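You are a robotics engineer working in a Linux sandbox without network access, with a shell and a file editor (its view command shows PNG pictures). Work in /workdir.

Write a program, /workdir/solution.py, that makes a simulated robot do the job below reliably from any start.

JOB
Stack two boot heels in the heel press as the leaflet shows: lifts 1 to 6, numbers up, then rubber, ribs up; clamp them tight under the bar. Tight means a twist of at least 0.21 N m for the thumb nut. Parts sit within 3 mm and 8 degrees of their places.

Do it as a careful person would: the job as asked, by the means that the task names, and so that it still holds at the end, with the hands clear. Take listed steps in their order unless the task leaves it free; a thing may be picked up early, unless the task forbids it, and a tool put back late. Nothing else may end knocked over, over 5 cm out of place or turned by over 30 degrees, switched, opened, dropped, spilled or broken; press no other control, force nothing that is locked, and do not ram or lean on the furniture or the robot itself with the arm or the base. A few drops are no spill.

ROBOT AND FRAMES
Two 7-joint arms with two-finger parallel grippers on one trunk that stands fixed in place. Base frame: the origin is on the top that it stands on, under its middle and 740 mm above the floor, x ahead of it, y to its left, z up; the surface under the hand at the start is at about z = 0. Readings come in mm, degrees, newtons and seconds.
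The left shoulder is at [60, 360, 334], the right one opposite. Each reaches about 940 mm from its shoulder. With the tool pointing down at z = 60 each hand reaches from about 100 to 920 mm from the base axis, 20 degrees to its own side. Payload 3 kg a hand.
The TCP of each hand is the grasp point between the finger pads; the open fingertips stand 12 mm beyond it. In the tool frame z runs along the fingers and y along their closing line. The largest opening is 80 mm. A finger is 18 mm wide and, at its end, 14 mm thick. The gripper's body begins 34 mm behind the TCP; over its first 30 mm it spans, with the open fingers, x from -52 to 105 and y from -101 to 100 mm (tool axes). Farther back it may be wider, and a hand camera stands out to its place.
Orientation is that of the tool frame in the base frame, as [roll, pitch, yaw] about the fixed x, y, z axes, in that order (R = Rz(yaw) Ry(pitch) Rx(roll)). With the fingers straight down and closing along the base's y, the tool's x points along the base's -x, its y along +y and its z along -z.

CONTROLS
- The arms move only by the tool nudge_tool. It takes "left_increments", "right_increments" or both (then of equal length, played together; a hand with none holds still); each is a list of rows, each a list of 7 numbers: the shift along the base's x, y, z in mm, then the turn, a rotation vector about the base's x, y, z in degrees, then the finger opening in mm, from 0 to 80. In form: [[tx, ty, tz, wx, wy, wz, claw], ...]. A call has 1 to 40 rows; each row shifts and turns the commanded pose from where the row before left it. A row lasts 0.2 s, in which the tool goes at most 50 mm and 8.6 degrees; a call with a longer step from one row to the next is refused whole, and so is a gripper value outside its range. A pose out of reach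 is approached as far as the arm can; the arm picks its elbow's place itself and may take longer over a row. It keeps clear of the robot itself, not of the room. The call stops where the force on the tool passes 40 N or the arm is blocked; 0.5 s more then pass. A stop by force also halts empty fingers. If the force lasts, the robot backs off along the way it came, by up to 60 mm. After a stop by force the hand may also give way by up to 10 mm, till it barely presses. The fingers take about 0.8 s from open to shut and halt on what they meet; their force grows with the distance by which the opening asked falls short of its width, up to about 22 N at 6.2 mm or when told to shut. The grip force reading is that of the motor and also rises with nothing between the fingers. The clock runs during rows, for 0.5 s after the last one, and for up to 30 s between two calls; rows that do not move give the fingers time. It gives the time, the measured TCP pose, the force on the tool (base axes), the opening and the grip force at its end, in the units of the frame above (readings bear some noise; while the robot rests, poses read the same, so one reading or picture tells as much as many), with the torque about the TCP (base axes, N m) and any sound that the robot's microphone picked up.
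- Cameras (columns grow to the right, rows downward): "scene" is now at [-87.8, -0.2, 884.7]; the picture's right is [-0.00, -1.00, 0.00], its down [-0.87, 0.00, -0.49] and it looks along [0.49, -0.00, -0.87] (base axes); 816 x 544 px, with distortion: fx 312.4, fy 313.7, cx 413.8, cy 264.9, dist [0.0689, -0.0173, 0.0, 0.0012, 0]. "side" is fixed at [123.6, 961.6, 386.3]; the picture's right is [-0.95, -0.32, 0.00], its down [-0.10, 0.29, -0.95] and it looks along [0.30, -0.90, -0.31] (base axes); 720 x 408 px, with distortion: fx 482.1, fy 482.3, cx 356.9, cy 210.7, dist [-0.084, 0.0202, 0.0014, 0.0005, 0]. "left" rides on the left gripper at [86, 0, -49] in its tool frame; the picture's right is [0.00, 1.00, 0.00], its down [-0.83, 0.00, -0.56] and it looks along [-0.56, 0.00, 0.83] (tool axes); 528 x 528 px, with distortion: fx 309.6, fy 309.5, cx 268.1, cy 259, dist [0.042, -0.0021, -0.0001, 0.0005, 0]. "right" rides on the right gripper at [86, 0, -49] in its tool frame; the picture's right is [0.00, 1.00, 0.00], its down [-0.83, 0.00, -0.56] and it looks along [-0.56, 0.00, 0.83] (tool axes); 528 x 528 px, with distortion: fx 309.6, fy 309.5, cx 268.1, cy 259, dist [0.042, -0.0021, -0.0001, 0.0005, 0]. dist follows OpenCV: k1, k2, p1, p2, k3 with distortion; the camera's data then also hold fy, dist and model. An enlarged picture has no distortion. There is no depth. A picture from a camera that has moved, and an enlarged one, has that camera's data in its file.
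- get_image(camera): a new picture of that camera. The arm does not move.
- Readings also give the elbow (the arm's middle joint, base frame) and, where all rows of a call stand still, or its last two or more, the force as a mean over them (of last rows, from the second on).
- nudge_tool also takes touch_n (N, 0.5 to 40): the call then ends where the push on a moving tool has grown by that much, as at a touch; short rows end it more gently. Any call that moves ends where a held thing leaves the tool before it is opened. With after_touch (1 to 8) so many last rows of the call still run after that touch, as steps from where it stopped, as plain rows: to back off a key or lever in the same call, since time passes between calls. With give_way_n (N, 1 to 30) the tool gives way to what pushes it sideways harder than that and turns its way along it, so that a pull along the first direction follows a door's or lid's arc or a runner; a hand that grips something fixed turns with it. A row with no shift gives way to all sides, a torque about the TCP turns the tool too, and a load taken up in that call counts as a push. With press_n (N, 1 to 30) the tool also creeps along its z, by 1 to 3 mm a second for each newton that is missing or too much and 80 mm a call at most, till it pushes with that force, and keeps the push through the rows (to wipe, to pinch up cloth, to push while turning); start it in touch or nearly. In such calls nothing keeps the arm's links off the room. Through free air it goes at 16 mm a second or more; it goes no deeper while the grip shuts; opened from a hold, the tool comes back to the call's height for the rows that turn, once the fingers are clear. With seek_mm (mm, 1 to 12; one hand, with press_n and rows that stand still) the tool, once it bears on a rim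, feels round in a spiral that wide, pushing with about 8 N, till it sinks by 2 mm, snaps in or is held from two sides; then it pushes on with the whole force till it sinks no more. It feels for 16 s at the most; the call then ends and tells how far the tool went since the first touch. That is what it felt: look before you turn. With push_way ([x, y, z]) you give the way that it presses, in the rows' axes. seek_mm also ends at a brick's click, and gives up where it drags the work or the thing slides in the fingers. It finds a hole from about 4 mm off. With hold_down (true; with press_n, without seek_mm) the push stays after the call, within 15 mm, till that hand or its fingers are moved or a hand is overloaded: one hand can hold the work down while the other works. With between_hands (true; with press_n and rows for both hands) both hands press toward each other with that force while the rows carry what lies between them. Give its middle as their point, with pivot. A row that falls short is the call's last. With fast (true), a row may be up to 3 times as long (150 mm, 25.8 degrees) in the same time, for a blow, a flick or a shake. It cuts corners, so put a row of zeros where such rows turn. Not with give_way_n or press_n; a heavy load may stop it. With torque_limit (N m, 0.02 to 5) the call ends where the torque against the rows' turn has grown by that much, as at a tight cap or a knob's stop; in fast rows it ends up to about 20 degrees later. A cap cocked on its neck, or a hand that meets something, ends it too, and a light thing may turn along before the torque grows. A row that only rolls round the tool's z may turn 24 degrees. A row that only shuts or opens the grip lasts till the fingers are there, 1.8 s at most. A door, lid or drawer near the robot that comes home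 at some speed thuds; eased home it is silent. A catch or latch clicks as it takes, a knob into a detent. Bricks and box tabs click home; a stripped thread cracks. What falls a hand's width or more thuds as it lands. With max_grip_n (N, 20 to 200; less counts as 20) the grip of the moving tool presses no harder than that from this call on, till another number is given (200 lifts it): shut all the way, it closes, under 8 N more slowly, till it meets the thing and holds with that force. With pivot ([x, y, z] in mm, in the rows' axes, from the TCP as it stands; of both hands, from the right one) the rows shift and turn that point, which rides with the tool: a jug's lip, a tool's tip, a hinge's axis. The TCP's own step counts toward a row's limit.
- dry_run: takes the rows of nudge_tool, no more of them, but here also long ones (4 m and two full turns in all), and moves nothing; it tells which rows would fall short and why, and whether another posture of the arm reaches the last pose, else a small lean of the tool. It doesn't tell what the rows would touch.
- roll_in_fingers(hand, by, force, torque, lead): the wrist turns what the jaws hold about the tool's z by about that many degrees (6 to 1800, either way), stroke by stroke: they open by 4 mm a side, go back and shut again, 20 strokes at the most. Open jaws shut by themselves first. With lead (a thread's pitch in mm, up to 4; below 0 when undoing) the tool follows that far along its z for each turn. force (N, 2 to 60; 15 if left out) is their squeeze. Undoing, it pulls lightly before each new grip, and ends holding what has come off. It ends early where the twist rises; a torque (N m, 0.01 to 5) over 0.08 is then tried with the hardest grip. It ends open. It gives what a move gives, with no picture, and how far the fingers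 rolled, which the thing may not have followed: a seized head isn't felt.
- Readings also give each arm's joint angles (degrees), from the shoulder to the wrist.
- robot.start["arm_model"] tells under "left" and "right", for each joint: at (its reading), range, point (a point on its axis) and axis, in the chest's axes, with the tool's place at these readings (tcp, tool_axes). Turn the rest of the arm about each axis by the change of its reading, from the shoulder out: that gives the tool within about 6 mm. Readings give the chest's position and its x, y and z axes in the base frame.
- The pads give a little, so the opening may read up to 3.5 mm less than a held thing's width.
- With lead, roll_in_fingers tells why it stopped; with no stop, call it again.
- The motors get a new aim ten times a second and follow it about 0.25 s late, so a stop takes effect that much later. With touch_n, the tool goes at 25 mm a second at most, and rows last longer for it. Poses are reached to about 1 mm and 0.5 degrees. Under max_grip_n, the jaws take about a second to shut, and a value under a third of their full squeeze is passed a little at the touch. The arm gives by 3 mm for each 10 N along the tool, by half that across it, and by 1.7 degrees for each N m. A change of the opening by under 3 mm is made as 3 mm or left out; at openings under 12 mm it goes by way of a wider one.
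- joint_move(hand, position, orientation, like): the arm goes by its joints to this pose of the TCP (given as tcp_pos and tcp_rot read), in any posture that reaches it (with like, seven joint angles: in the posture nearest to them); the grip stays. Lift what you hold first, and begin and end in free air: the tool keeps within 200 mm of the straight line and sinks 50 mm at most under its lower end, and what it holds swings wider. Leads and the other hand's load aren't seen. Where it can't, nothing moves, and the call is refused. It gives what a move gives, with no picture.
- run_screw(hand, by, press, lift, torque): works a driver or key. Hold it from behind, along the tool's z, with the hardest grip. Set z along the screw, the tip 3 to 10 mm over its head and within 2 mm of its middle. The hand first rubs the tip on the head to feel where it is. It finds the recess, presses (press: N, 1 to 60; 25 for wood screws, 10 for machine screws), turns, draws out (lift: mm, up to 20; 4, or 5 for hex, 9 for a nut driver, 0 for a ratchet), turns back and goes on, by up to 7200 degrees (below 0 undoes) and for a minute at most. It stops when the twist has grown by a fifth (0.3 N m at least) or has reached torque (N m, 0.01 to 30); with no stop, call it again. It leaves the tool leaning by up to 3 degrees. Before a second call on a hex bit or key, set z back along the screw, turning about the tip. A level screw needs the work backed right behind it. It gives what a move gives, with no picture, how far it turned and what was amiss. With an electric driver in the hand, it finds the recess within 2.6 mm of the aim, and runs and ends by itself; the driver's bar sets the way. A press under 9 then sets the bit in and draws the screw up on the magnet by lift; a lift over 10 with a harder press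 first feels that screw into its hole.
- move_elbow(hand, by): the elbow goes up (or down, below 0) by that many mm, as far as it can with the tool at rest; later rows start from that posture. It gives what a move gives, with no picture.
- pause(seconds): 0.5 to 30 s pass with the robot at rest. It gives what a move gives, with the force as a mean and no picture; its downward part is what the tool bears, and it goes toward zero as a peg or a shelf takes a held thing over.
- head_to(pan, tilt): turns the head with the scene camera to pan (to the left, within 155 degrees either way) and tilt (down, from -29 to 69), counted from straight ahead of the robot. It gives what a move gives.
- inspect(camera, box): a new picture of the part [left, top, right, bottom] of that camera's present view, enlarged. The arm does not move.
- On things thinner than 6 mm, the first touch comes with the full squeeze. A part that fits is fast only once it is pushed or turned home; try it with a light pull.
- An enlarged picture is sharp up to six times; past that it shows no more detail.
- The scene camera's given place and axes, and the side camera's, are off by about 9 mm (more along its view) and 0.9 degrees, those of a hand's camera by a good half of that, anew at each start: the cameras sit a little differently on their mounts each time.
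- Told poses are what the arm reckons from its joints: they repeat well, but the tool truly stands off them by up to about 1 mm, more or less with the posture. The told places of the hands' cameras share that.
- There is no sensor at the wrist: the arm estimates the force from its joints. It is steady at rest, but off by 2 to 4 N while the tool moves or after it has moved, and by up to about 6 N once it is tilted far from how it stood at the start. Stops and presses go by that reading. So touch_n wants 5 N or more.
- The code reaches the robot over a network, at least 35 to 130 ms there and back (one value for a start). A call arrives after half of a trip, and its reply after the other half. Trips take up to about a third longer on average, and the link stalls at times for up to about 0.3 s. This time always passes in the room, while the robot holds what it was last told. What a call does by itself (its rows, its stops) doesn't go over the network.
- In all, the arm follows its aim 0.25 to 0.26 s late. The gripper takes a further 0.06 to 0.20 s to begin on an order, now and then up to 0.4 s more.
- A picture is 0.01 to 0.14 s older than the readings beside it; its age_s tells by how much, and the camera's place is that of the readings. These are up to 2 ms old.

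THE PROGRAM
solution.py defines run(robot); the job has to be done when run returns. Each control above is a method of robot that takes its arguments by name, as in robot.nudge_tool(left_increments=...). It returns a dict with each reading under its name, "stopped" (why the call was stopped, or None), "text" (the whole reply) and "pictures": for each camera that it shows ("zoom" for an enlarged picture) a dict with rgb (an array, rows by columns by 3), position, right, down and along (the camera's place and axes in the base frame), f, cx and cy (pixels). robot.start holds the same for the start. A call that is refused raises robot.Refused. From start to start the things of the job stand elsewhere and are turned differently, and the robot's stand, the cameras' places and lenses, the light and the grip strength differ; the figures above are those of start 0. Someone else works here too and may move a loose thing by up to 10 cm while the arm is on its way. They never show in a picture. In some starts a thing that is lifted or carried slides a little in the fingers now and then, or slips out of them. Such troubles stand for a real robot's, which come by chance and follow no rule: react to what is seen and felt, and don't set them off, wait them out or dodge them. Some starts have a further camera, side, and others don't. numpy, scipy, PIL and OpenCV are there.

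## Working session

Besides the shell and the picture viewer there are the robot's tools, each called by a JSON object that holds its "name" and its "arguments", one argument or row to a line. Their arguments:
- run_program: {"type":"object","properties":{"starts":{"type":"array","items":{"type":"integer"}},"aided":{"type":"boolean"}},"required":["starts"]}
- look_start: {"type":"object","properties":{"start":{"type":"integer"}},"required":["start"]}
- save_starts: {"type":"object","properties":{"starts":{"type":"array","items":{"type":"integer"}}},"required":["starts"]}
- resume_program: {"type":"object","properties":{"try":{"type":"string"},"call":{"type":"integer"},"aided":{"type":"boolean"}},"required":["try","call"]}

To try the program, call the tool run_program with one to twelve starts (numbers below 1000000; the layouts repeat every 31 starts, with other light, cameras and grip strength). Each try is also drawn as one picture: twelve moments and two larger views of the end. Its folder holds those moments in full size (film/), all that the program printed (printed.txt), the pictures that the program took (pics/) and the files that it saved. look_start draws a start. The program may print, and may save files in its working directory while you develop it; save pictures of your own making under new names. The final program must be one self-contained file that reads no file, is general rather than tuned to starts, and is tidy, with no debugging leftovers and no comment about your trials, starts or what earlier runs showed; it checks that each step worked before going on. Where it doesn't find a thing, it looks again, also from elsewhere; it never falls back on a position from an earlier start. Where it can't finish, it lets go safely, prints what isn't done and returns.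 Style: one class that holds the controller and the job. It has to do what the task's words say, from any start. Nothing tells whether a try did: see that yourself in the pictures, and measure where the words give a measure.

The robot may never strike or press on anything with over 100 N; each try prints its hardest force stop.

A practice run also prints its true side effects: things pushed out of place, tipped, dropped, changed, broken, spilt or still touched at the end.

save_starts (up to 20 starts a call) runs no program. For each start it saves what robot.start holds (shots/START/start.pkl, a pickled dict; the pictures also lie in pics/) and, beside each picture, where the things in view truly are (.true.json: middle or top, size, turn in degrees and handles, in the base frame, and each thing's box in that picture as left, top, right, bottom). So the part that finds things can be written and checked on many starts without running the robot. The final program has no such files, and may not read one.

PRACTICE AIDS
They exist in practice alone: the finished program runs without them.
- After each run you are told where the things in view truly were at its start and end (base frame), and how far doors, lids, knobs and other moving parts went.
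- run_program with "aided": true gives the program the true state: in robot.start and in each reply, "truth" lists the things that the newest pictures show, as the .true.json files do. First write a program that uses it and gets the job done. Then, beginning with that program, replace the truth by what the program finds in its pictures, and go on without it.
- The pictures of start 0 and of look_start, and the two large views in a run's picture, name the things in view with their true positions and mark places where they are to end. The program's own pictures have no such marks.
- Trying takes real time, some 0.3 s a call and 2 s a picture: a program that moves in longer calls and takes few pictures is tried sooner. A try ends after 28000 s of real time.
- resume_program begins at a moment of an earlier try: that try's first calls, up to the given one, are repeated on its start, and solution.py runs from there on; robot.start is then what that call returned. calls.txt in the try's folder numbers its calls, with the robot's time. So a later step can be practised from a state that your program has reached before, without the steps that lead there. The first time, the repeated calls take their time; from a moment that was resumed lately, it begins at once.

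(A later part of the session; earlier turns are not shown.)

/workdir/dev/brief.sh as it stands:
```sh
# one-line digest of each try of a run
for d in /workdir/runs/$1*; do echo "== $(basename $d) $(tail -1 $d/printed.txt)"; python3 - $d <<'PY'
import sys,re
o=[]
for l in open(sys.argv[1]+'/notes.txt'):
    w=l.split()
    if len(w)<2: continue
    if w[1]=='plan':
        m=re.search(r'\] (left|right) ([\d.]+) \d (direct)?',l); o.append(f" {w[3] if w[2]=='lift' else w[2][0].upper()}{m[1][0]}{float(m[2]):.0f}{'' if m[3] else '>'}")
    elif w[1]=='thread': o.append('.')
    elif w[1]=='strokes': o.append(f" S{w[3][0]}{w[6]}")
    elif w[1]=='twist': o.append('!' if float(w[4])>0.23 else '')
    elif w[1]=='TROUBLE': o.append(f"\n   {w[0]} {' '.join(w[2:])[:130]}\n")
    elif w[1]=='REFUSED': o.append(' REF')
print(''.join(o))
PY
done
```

```bash
cd /workdir/dev; ls ../runs/034_start24 ../runs/034_start15 2>&1 | head -20; tail -5 ../runs/034_start24/calls.txt; bash brief.sh 034 2>/dev/null | cut -c1-200 | awk 'NF' | uniq -f1 
```

```text
../runs/034_start15:
pics
printed.txt
solution.py
state_00.pkl
state_01.pkl

../runs/034_start24:
calls.txt
film
film.png
pics
printed.txt
solution.py
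state_00.pkl
164 287.1 s joint_move
165 287.2 s inspect
166 289.4 s inspect
167 290.4 s inspect
168 290.8 s inspect
== 034_start10 calls 289 pictures 82 real 1065
 1l1> 1r2. 1l9. 2r6. 2l5. 3r2
   [153] the lift 3 is no longer where it lay
 3r2. 3l12. 4r2. 4l18
   [237] the lift 4 does not sit as it should in the fingers
 4l21.
   [271] the left hand did not get there (out of reach)
== 034_start15 Trying again: neither hand can bring the lift 1 to the press.
== 034_start17 calls 1119 pictures 214 real 3988
 1l1> 1r2
   [76] the lift 1 slipped out of the fingers
 1r1>
   [90] the lift 1 is no longer where it lay
 1r2> 1r7
   [121] the lift 1 slipped out of the fingers
 1r0> 1l5. 1l10. 2l5. 2l5. 3r2. 3l1> 3r2. 4r4. 4l5. 5l2> 5r3. 5l6. 6l0> 6r2. 6l1> 6r2. Rr5. Rl3> Rr2.
   [515] the right hand did not get there (out of reach)
 Br13
   [539] the bar is no longer where it lay
 Br13. Nr0. Nr3 REF REF REF REF REF
   [603] joint_move was refused: it found no way there; nothing moved
 REF Nr3 REF. Sr120 Sr40! Sr120 Sl60! Sr120!! Sl60!! Sr120!! Sl60
   [1096] the left hand did not get there (out of reach)
 Sr40!!
== 034_start19 calls 905 pictures 177 real 3357
 1r2. 1l5. 2r2. 2l7. 3r2. 3l1> 3r2. 4r2. 4l11> 4r2. 5r2. 5l5. 6r2. 6l1> 6r2. Rr1.. Rl4> Rr2. Br10
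   [414] the bar is no longer where it lay
 Br13. Nr0....
   [474] the nut does not go on
 Nr0. Nr2. Sr120 Sr100 Sr120 Sr100 Sr120!! Sr100!! Sr120!! Sr100!!
== 034_start24 Trying again: joint_move was refused: it found no way there; nothing moved.
== 034_start33 calls 729 pictures 138 real 2993
 1r4. 1l6. 2l3. 2l1. 3l2. 3l3. 4l2. 4r4. 5r2. 5l2. 6l2. 6r2. Rr2. Rr1. Bl1> Br1. Nr0. Nr0. Sr120! Sr120 Sr120 Sr120! Sr120!! Sr120! Sr120!! Sr120!!
== 034_start35 calls 688 pictures 221 real 2185
 1r4. 1r4. 2r2. 2r2. 3l2. 3l4. 4l2. 4r12. 5r2> 5r2. 5l2. 6l2. 6l3. Rl2. Rr3. Br0> Br0
   [346] the bar or the press has shifted
 Br0....
   [394] the bar does not go on
 Bl0..
   [435] the bar or the press has shifted
 Br2....
   [483] the bar does not go on
 Bl2....
   [531] the bar does not go on
 Br3....
   [578] the bar does not go on
 Br3
   [606] the bar or the press has shifted
 Br0
   [633] the bar or the press has shifted
 Bl4....
   [679] the bar does not go on
== 034_start39 calls 1093 pictures 172 real 3887
 1r2. 1r3. 2r4. 2r2. 3l2. 3l5. 4l2. 4r2. 5r2. 5l3. 6l2. 6l2> 6r2. Rr2. Rr2. Br0. Nr1. Nr0. Sl120 Sr120 Sl120 Sr120! Sl120 Sr120!! Sl120 Sr120! Sl120 Sr120 Sl120!! Sr120 Sl120 Sr120!! Sl120 Sr120
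== 034_start43 calls 897 pictures 204 real 3321
 1r4. 1l18> 1r2. 2r4. 2l3. 3l3. 3l4. 4l2. 4r18....
   [230] the lift 4 does not go on
 REF 4r7
   [254] a finger met something beside the lift 4
 4r12. 5r2. 5r2. 6r2. 6r2
   [340] the lift 6 is no longer where it lay
 6r2. Rl2. Rr3. Bl17> Br4....
   [462] the bar does not go on
 Br3. Nr0. Nr0
   [519] the nut has shifted
 Nr0. Sr120! Sr120 Sr120 Sr120!! Sr120!! Sr120!! Sr120! Sr120!!
== 034_start44 Trying again: the lift 1 is not to be seen.
== 034_start45 calls 815 pictures 190 real 3199
 1r5.... 1l7. 2l3. 2l3. 3r8. 3r4. 4r2
   [178] the lift 4 is no longer where it lay
 4r2. 4r19> 4r2. 5r2. 5r2. 6r2. 6r1> 6r2. Rr2. Rr9
   [352] the rubber does not sit as it should in the fingers
 Rl1> Rr2
   [394] the rubber does not sit as it should in the fingers
 Rr2.. Br1. Nr1. Nr0....
   [500] the nut does not go on
 Nr0. Sr120! Sr120 Sr120! Sr120!! Sr120!! Sr120!!
== 034_start5 calls 795 pictures 174 real 3205
 1r2. 1r19>
   [67] the lift 1 is no longer where it lay
 1r2. 2r2. 2r2. 3l2. 3l2. 4l2. 4r10. 5r3. 5r3. 6r2. 6r3. Rl2. Rl2. Br1. Nr2... Nr0....
   [407] the nut does not go on
 Nr0.... Sr120 Sr120 Sr120 Sr120! Sr120!! Sr120!! Sr120!! Sr120!!
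```

```bash
cd /workdir/dev; ls; wc -l src/*; cat src/a_head.py
```

```text
base.py
brief.sh
build.py
cams4.pkl
col.py
conv.py
e1.py
e10.py
e11.py
e12.py
e13.py
e2.py
e3.py
e4.py
e5.py
e6.py
e7.py
e8.py
e9.py
ed.py
geo.py
he4.pkl
kin.py
leaf.pkl
leaf.py
lib.py
m1.py
m2.py
m3.py
m4.py
m5.py
m6.py
m7.py
mont.py
nutpos.py
nuts.pkl
plan_test.py
pt.sh
rt.py
s14.pkl
s17.pkl
s1714.pkl
show.py
show2.py
src
src_bak1
t.py
why.py
  415 src/a_head.py
  961 src/b_job.py
   61 src/z_dev.py
 1437 total
"""Stacks two boot heels in the heel press and clamps them under the bar.

Lengths are in mm and angles in degrees; a pose is a 4 x 4 matrix. A thing's frame lies in the
middle of its underside, with y toward the round end of a heel.
"""
import re
from functools import cache
from itertools import islice, product
from types import SimpleNamespace as Record

import cv2
import numpy as np
from numpy.linalg import inv, norm
from scipy.optimize import least_squares
from scipy.sparse.csgraph import dijkstra
from scipy.spatial.distance import cdist
from scipy.spatial.transform import Rotation

UP = np.array([0.0, 0.0, 1.0])


# ---------------------------------------------------------------------------- geometry

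def pose(shift=(0, 0, 0), turn=(0, 0, 0)):
    """The pose, or array of poses, with this shift and rotation vector."""
    shift, turn = np.broadcast_arrays(np.array(shift, float), np.array(turn, float))
    turns = Rotation.from_rotvec(np.array(turn).reshape(-1, 3), degrees=True)
    result = np.tile(np.eye(4), shift.shape[:-1] + (1, 1))
    result[..., :3, :3] = turns.as_matrix().reshape(shift.shape + (3,))
    result[..., :3, 3] = shift
    return result


def turn_of(frame):
    return Rotation.from_matrix(frame[..., :3, :3]).as_rotvec(degrees=True)


def near(first, second, distance, angle):
    """Whether two poses are no more than this distance and angle apart."""
    between = inv(first) @ second
    return norm(between[:3, 3]) <= distance and norm(turn_of(between)) <= angle


def raised(frame, height):
    return pose(height * UP) @ frame


def carry(frame, points):
    """Points given in a frame, as seen from outside it."""
    return points @ np.swapaxes(frame[..., :3, :3], -1, -2) + frame[..., None, :3, 3]


def grid(*ranges):
    """All combinations of values; each range is (half span, step), or 0 for none."""
    values = [np.arange(-r[0], r[0] + r[1] / 2, r[1]) if r else [0.0] for r in ranges]
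    return np.stack(np.meshgrid(*values), -1).reshape(-1, len(ranges))


def box(centre, half, rounding=0.0, frame=np.eye(4), skin=0.0):
    """A box whose upright edges are rounded, with a skin round it that is to stay free."""
    return Record(frame=frame @ pose(centre), half=np.array(half, float), rounding=rounding, skin=skin)


def gaps(boxes, centres, radii):
    """The least distance from spheres (centres: ... x n x 3) to the boxes."""
    least = np.full(centres.shape[:-2], np.inf)
    for solid in boxes:
        beyond = abs(carry(inv(solid.frame), centres)) - solid.half
        aside = norm(np.maximum(beyond[..., :2] + solid.rounding, 0), axis=-1) - solid.rounding
        distance = np.hypot(np.maximum(aside, 0), np.maximum(beyond[..., 2], 0)) - radii
        least = np.minimum(least, distance.min(-1) - solid.skin)
    return least


def trace(corners, spacing, closed=True):
    """Evenly spaced points along a polygon, each with its direction (n x 2 x 3)."""
    corners = np.array([*corners, corners[0]] if closed else corners, float)
    sides = np.diff(corners, axis=0)
    ends = np.cumsum(norm(sides, axis=1))
    number = round(ends[-1] / spacing)
    along = (np.arange(number) + 0.5) * ends[-1] / number
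    side = np.searchsorted(ends, along)
    directions = sides[side] / norm(sides[side], axis=1, keepdims=True)
    return np.stack([corners[side + 1] - directions * (ends[side] - along)[:, None], directions], 1)


def circle(x, y, z, radius):
    angles = np.radians(np.arange(0, 360, 5))
    return [(x + radius * np.cos(a), y + radius * np.sin(a), z) for a in angles]


def rectangle(length, width, z=0):
    return [(x * length / 2, y * width / 2, z) for x, y in ((1, -1), (1, 1), (-1, 1), (-1, -1))]


def heel_outline(width, length):
    angles = np.radians(np.arange(0, 181, 3))
    arc = [(width / 2 * np.cos(a), length * (0.515 * np.sin(a) - 0.015), 0) for a in angles]
    return np.array([(0.48 * width, -length / 2, 0), *arc, (-0.48 * width, -length / 2, 0)])


# ---------------------------------------------------------------------------- the things

PLATE_TOP, PIN_TOP, STUD_TOP = 14.0, 61.0, 89.0
HEEL_X, FLAT_EDGE_Y, PIN_X, PIN_INSET = 42.0, -26.0, 12.0, 13.0
STUD_X, STUD_Y = 98.0, -6.0
LEAFLET_SLOPE = 59.0
HEEL = ["lift 1", "lift 2", "lift 3", "lift 4", "lift 5", "lift 6", "rubber"]
NO_EDGES = np.zeros((0, 2, 3))


def shape(size, rim=NO_EDGES, holes=(), lines=NO_EDGES, colour=None):
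    """A thing's size and edges: its lower rim, the holes in its top and its printed lines."""
    holes = [trace(circle(x, y, size[2], radius), radius / 2) for x, y, radius in holes]
    return Record(size=np.array(size, float), rim=rim, holes=np.concatenate([NO_EDGES, *holes]),
                  lines=lines, colour=colour)


def heel_shape(level):
    width, length, rubber = 58 - 2.6 * level, 62 - 3.0 * level, HEEL[level] == "rubber"
    holes = [(side * PIN_X, PIN_INSET - length / 2, 2.6) for side in (-1, 1)]
    return shape((width, length, 5 if rubber else 7), trace(heel_outline(width, length), 2), holes,
                 colour="black" if rubber else ("brown", "tan")[level % 2])


def press_shape():
    """The plate, and both sides of its white outlines, each with the white on its left."""
    lines = []
    for side in (-1, 1):
        middle = (side * HEEL_X, FLAT_EDGE_Y + 31, PLATE_TOP)
        lines.append(trace(heel_outline(59.8, 63.8) + middle, 4))
        lines.append(trace(heel_outline(56.2, 60.2)[::-1] + middle, 4))
    return shape((232, 96, PLATE_TOP), trace(rectangle(231.7, 95.7, 2), 3), lines=np.concatenate(lines))


def leaflet_shape():
    """The frames round the leaflet's pictures, on a page that leans back."""
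    rules = [((x, 7, 0), (x, 266, 0)) for x in np.linspace(-201.3, 201.3, 5)]
    rules += [((-201, y, 0), (201, y, 0)) for y in np.linspace(7.2, 266.3, 4)]
    lines = np.concatenate([trace(rule, 18, closed=False) for rule in rules])
    return shape((420, 297, 0), lines=lines @ pose(turn=(LEAFLET_SLOPE, 0, 0))[:3, :3].T)


SHAPES = {kind: heel_shape(level) for level, kind in enumerate(HEEL)} | {
    "bar": shape((228, 34, 12), trace(rectangle(228, 34), 3), [(-STUD_X, 0, 5), (STUD_X, 0, 5)]),
    "nut": shape((30, 30, 14), trace(circle(0, 0, 4, 14.6), 1.5), [(0, 0, 4.3)], colour="yellow"),
    "press": press_shape(),
    "leaflet": leaflet_shape(),
}
TONES = {"brown": (-1.0, 0.35, 0.27), "tan": (-0.3, 0.25, 0.41), "black": (-1.43, 0.0, 0.0),
         "yellow": (-0.45, 0.27, 1.12)}
RIM, CREASE, HOLE, LINE = range(4)


def edges(kind, eye):
    """The edges of a thing that show from a point in its frame, and the sort of each."""
    model = SHAPES[kind]
    top = model.rim.copy()
    top[:, 0, 2] = model.size[2]
    facing = (np.cross(top[:, 1], UP) * (eye - top[:, 0])).sum(1) > 0
    groups = [np.where(facing[:, None, None], model.rim, top), top[facing], model.holes, model.lines]
    return np.concatenate(groups), np.repeat([RIM, CREASE, HOLE, LINE], [len(g) for g in groups])


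def body(kind, frame):
    """The box round a loose thing."""
    half = SHAPES[kind].size / 2
    return box(half * UP, half, half[0] if kind == "nut" else 2, frame)


# ---------------------------------------------------------------------------- the arms

HANDS = ("left", "right")
OTHER = {"left": "right", "right": "left"}
MIRROR = {"left": np.diag([1.0, -1, 1, 1]), "right": np.eye(4)}
SHOULDER = (60, -360, 334)
LINKS = [pose((a, 0, 0), (twist, 0, 0)) @ pose((0, 0, d)) for a, twist, d in (
    (0, 0, 0), (0, -90, 0), (0, 90, 316), (82.5, 90, 0), (-82.5, -90, 384), (0, 90, 0), (88, 90, 0))]
TOOL_LENGTH = 207
JOINT_SIGN = np.array([1, 1, 1, -1, 1, -1, 1])
JOINT_ZERO = np.array([0, 0, 0, 0, 0, 180, 180])
JOINT_LOW = np.array([-164, -99, -164, 6, -164, -33, -209]) + 4
JOINT_HIGH = np.array([164, 99, 164, 174, 164, 179, 119]) - 4
ARM_BASES = [box((60, y, 0), (88, 88, 144), 88, skin=12) for y in (-355, 355)]
PARKED = np.array([(turn, -12, -60 - turn, 130, 0, 62, -20.0) for turn in (-80, -35, 10, -125)])


def beads(link, first, last, radius, number=1):
    return [(link, *centre, radius) for centre in np.linspace(first, last, number)]


ARM_SPHERES = np.array(
    beads(0, (0, 0, -290), (0, 0, -290), 76) + beads(0, (0, 0, -190), (0, 0, -40), 58, 5)
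    + beads(1, (0, 0, -70), (0, 0, 70), 60, 4) + beads(1, (0, -70, 0), (0, -200, 0), 58, 4)
    + beads(2, (0, 0, -90), (50, 0, -30), 58, 2)
    + beads(3, (0, 0, -55), (0, 0, 55), 58, 3) + beads(3, (-60, 50, 0), (-82, 170, 0), 58, 4)
    + beads(4, (0, 65, -160), (0, 90, -60), 36, 4) + beads(4, (0, 0, 0), (0, 80, 0), 50, 3)
    + beads(5, (88, -35, 0), (88, 35, 0), 46, 3) + beads(5, (44, 0, 0), (44, 0, 0), 46))
HAND_SPHERES = np.array(
    beads(7, (0, 0, -130), (0, 0, -130), 46) + beads(7, (-58, 0, -125), (-58, 0, -125), 30)
    + beads(7, (0, -74, -78), (0, 74, -78), 31, 7)
    + [bead for x in (-1, 1) for bead in beads(7, (9 * x, -86, -60), (9 * x, 86, -60), 17, 11)
       + beads(7, (10 * x, -91, -44), (10 * x, 91, -44), 11, 16)]
    + [bead for x in (-32, -47) for bead in beads(7, (x, -18, -52), (x, 18, -52), 8, 4)]
    + beads(7, (96, 0, -65), (96, 0, -65), 18) + beads(7, (35, 0, -85), (66, 0, -74), 12, 2))
WRIST_SPHERES = HAND_SPHERES[:, 4] > 17
FINGER_SPHERES = np.array([(7, x, 7.5, z, 7.5) for x in (-2, 2) for z in (4.5, -4)]
                          + [(7, 0, 11, -12, 10), (7, 0, 15, -22, 12), (7, 0, 15, -30, 12)])


def gripper_spheres(opening):
    finger = FINGER_SPHERES + (0, 0, opening / 2, 0, 0)
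    return np.r_[HAND_SPHERES, finger, finger * (1, 1, -1, 1, 1)]


def link_step(index, angles):
    """A link's frame, seen from the link before it, at these angles about its own z."""
    return LINKS[index] @ pose(turn=np.multiply.outer(angles, UP))


def link_frames(joints):
    """The right arm's seven link frames and its tool frame; the left arm is its mirror image."""
    frames = [pose(SHOULDER)]
    for index, angles in enumerate((joints * JOINT_SIGN + JOINT_ZERO).T):
        frames.append(frames[-1] @ link_step(index, angles))
    return np.stack(frames[1:] + [frames[-1] @ pose(TOOL_LENGTH * UP)], -3)


def tool_at(hand, joints):
    return MIRROR[hand] @ link_frames(joints)[..., 7, :, :] @ MIRROR[hand]


def arm_spheres(hand, joints, spheres):
    """Where spheres that ride on the links stand at these joint angles."""
    frames = link_frames(joints)[..., spheres[:, 0].astype(int), :3, :]
    centres = np.einsum("...nij,nj->...ni", frames[..., :3], spheres[:, 1:4]) + frames[..., 3]
    return centres @ MIRROR[hand][:3, :3]


def solve_joints(hand, tool):
    """Postures some degrees apart that put the tool at a pose, found by sweeping the last joint."""
    flange = inv(pose(SHOULDER)) @ MIRROR[hand] @ tool @ MIRROR[hand] @ pose(-TOOL_LENGTH * UP)
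    seventh, branch = grid((180, 0.75), (1, 2)).T
    wrist = flange @ inv(link_step(6, seventh))
    shoulder = inv(wrist)[:, :3, 3]
    bends = np.arange(-180.0, -27)
    forearm = inv(LINKS[2] @ link_step(3, bends) @ LINKS[4])[:, :3, 3]
    fourth, across, along = (np.interp(norm(shoulder, axis=1), norm(forearm, axis=1), values, 0, 0)
                             for values in (bends, forearm[:, 0], forearm[:, 2]))
    cosine = along / np.hypot(*shoulder[:, :2].T)
    sixth = np.degrees(np.arctan2(*shoulder[:, :2].T) + branch * np.arccos(np.clip(cosine, -1, 1)))
    x, y, _ = carry(link_step(5, sixth), shoulder[:, None])[:, 0].T * across
    fifth = np.degrees(np.arctan2(-y, x))
    upper = wrist @ inv(link_step(3, fourth) @ link_step(4, fifth) @ link_step(5, sixth))
    angles = np.c_[Rotation.from_matrix(upper[:, :3, :3]).as_euler("ZYZ", degrees=True),
                   fourth, fifth, sixth, seventh][abs(cosine) < 1]
    angles = np.r_[angles, angles * (1, -1, 1, 1, 1, 1, 1) + (180, 0, 180, 0, 0, 0, 0)]
    joints = ((angles - JOINT_ZERO) * JOINT_SIGN - JOINT_LOW) % 360 + JOINT_LOW
    joints = joints[(joints < JOINT_HIGH).all(1)]
    return joints[np.unique(joints[:, ::2] // 14, axis=0, return_index=True)[1]]


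# ---------------------------------------------------------------------------- pictures

def project(shot, points):
    """Pixels of points in a picture, and the mm that a pixel spans at each."""
    seen = carry(inv(shot.eye), points)
    depth = np.maximum(seen[..., 2:], 1)
    return seen[..., :2] / depth * shot.focal + shot.centre, depth[..., 0] / shot.focal


def project_edges(shot, frame, lines):
    """Pixels of edge points, the edges' normals there (to their right), and mm per pixel."""
    pixels, scale = project(shot, carry(frame, lines[:, 0]))
    along = project(shot, carry(frame, lines[:, 0] + 0.5 * lines[:, 1]))[0] - pixels
    along /= norm(along, axis=-1, keepdims=True) + 1e-9
    return pixels, along[..., ::-1] * (-1, 1), scale


def sample(image, pixels):
    """The image's values at a table of pixels."""
    return cv2.remap(image, pixels.astype(np.float32), None, cv2.INTER_LINEAR,
                     borderMode=cv2.BORDER_REPLICATE)


def slopes(image, blur):
    smooth = cv2.GaussianBlur(image, None, blur)
    return [cv2.Sobel(smooth, -1, *order, scale=1 / 8) for order in ((1, 0), (0, 1))]


def visible(shot, points, blockers=()):
    """Which points lie in the picture with neither an arm nor a box in front of them."""
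    pixels, _ = project(shot, points)
    shown = ((pixels > 4) & (pixels < np.array(shot.image.shape[1::-1]) - 5)).all(1)
    eye = shot.eye[:3, 3]
    rays = points - eye
    centres, radii = shot.spheres[:, :3] - eye, shot.spheres[:, 3]
    share = np.clip(rays @ centres.T / (rays ** 2).sum(1, keepdims=True), 0, 1)
    shown &= (norm(share[..., None] * rays[:, None] - centres, axis=2) > radii).all(1)
    for solid in blockers:
        start = carry(inv(solid.frame), eye[None])
        walls = np.array([-1, 1])[:, None, None] * (solid.half + 1.5)
        crossings = (walls - start) / (rays @ solid.frame[:3, :3] + 1e-9)
        enter, leave = crossings.min(0).max(1), crossings.max(0).min(1)
        shown &= (enter > leave) | (enter > 1) | (leave < 0)
    return shown


def search(shot, kind, candidates, step):
    """The candidate pose at which a thing's edges run best along those of the picture."""
    middle = candidates[len(candidates) // 2]
    lines, sorts = edges(kind, carry(inv(middle), shot.eye[None, :3, 3]))
    lines = lines[(sorts != RIM) | (lines[:, 0, 2] == SHAPES[kind].size[2])]
    lines = lines[::1 + len(lines) // 130]
    blur = max(1.0, 0.4 * step / project(shot, middle[None, :3, 3])[1][0])
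    dx, dy = slopes(np.log(shot.image + 20), blur)
    strength = (dx ** 2 + dy ** 2).sum(2) + (0.04 / blur) ** 2
    field = np.dstack([(dx ** 2 - dy ** 2).sum(2), (2 * dx * dy).sum(2)]) / strength[..., None]
    field[[0, -1]] = field[:, [0, -1]] = 0
    scores = []
    for some in np.array_split(candidates, 1 + len(candidates) // 2000):
        pixels, normals, _ = project_edges(shot, some, lines)
        found, (nx, ny) = sample(field, pixels), np.moveaxis(normals, -1, 0)
        scores.append((found[..., 0] * (nx ** 2 - ny ** 2) + found[..., 1] * 2 * nx * ny).mean(1))
    return candidates[np.concatenate(scores).argmax()]


def edges_near(shot, frame, lines, sorts, reach):
    """For each of a thing's edge points: the picture's edges across it (offsets in mm and
    strengths), how fast a shift or turn of the thing moves it that way, and a pixel's size."""
    pixels, normals, scale = project_edges(shot, frame, lines)
    steps = np.linspace(-reach, reach, 61)
    spots = pixels[:, None] + (steps / scale[:, None])[..., None] * normals[:, None]
    dx, dy = (sample(slope, spots) for slope in shot.slopes)
    across = dx * normals[:, None, :1] + dy * normals[:, None, 1:]
    rise = (across ** 2).sum(2)
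    before, here, after = rise[:, :-2], rise[:, 1:-1], rise[:, 2:]
    peak = (here > before) & (here >= after)
    peak &= (sorts != LINE)[:, None] | (across[:, 1:-1].sum(2) < 0)
    parallel = (rise / ((dx ** 2 + dy ** 2).sum(2) + 1e-9))[:, 1:-1] ** 3
    faint = (0.012 * (sample(shot.image, spots).mean((1, 2)) + 60)) ** 2
    strength = peak * parallel * here / (here + faint[:, None] + 0.1 * here.max(1, keepdims=True))
    bend = np.minimum(before - 2 * here + after, -1e-9)
    offsets = steps[1:-1] + peak * (before - after) / (2 * bend) * (steps[1] - steps[0])
    nudged = frame @ pose(0.05 * np.eye(6)[:, :3], 0.05 * np.eye(6)[:, 3:])
    moved = project(shot, carry(nudged, lines[:, 0]))[0] - pixels
    return offsets, strength, ((moved * normals).sum(2) * scale / 0.05).T, scale[:, None]


def fit(shot, kind, guess, spread, blockers=(), reach=3.0):
    """Fits a thing's edges to a picture, from a guess that may be off by spread along and about
    its axes. Gives its pose, the share of its outline in sight, and how much of that and of
    its holes the picture bears out."""
    firmness, change = (np.array(spread) + 1e-6) ** -2, np.zeros(6)
    for width in (reach, reach / 2, 0.8, 0.5):
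        frame = guess @ pose(change[:3], change[3:])
        lines, sorts = edges(kind, carry(inv(frame), shot.eye[None, :3, 3]))
        shown = visible(shot, carry(frame, lines[:, 0]), blockers)
        outline = (sorts == RIM) | (sorts == LINE)
        if not shown[outline].any():
            return Record(kind=kind, frame=guess, seen=0.0, match=0.0, holes=0.0)
        offsets, strength, rates, scale = edges_near(shot, frame, lines[shown], sorts[shown],
                                                     2 * width + 1)
        step = np.zeros(6)
        for tolerance in np.maximum(np.geomspace(width, width / 2, 6)[:, None, None], 0.7 * scale):
            belief = strength * np.exp(-0.5 * ((offsets - rates @ step[:, None]) / tolerance) ** 2)
            total = belief.sum(1) + 1e-9
            weighted = rates.T * total / (total + 0.15) / (0.5 + tolerance[:, 0]) ** 2
            step = np.linalg.solve(weighted @ rates + np.diag(firmness),
                                   weighted @ ((belief * offsets).sum(1) / total) - firmness * change)
        change += step
    matched = ((abs(offsets - rates @ step[:, None]) < 0.35 + 0.7 * scale) & (strength > 0.25)).any(1)
    holes = matched[sorts[shown] == HOLE]
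    return Record(kind=kind, frame=guess @ pose(change[:3], change[3:]), seen=shown[outline].mean(),
                  match=matched[outline[shown]].mean(), holes=holes.sum() / max(1, len(holes)))


def merit(found):
    return found.match + found.holes / 2


def around(frame, x=0, y=0, z=0, roll=0, pitch=0, yaw=0):
    """Poses round a frame; each range along or about its axes is (half span, step)."""
    offsets = grid(x, y, z, roll, pitch, yaw)
    return frame @ pose(offsets[:, :3], offsets[:, 3:])


def coloured_spots(shot, centre, span, blockers):
    """Middles of the patches on the table that are clearly redder or darker than it is."""
    side = np.arange(-span, span + 1, 2.0)
    points = np.dstack([*np.meshgrid(side + centre[0], side + centre[1]), np.full([len(side)] * 2, 8)])
    pixels = project(shot, points)[0]
    inside = ((pixels > 0) & (pixels < shot.image.shape[1::-1])).all(2)
    if not inside.any():
        return []
    tones = np.log(sample(cv2.GaussianBlur(shot.image, None, 1.5), pixels) + 5)
    lit = inside & (tones.mean(2) >= np.median(tones.mean(2)[inside]))
    tones -= np.median(tones[lit], 0)
    patches = inside & ((tones[..., 0] - tones[..., 2] > 0.25) | (tones.max(2) < -0.8))
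    patches = cv2.morphologyEx(patches.astype(np.uint8), cv2.MORPH_CLOSE, np.ones((4, 4)))
    depth = cv2.GaussianBlur(cv2.distanceTransform(patches, cv2.DIST_L2, 5) * 2, None, 1.5)
    peaks = points[(depth == cv2.dilate(depth, np.ones((21, 21)))) & (depth > 9) & (depth < 36)]
    return peaks[visible(shot, peaks, blockers)] * (1, 1, 0)


def colour_of(shot, centre, radius):
    """The name of a round patch's tone: its lightness, redness and yellowness against the table."""
    rings = np.array([circle(*centre, radius * share) for share in (0.6, 0.8, 1)]
                     + [circle(*centre, distance) for distance in (38, 44, 50)])
    tones = np.log(sample(shot.image, project(shot, rings)[0]) + 5).reshape(2, -1, 3)
    lit = tones[1][tones[1].mean(1) >= np.median(tones[1].mean(1))]
    red, green, blue = np.median(tones[0], 0) - np.median(lit, 0)
    misses = {name: norm(np.subtract((green, red - green, green - blue), tone) * (0.4, 2, 1))
              for name, tone in TONES.items()}
    return min(misses, key=misses.get) if min(misses.values()) < 0.45 else "other"
```

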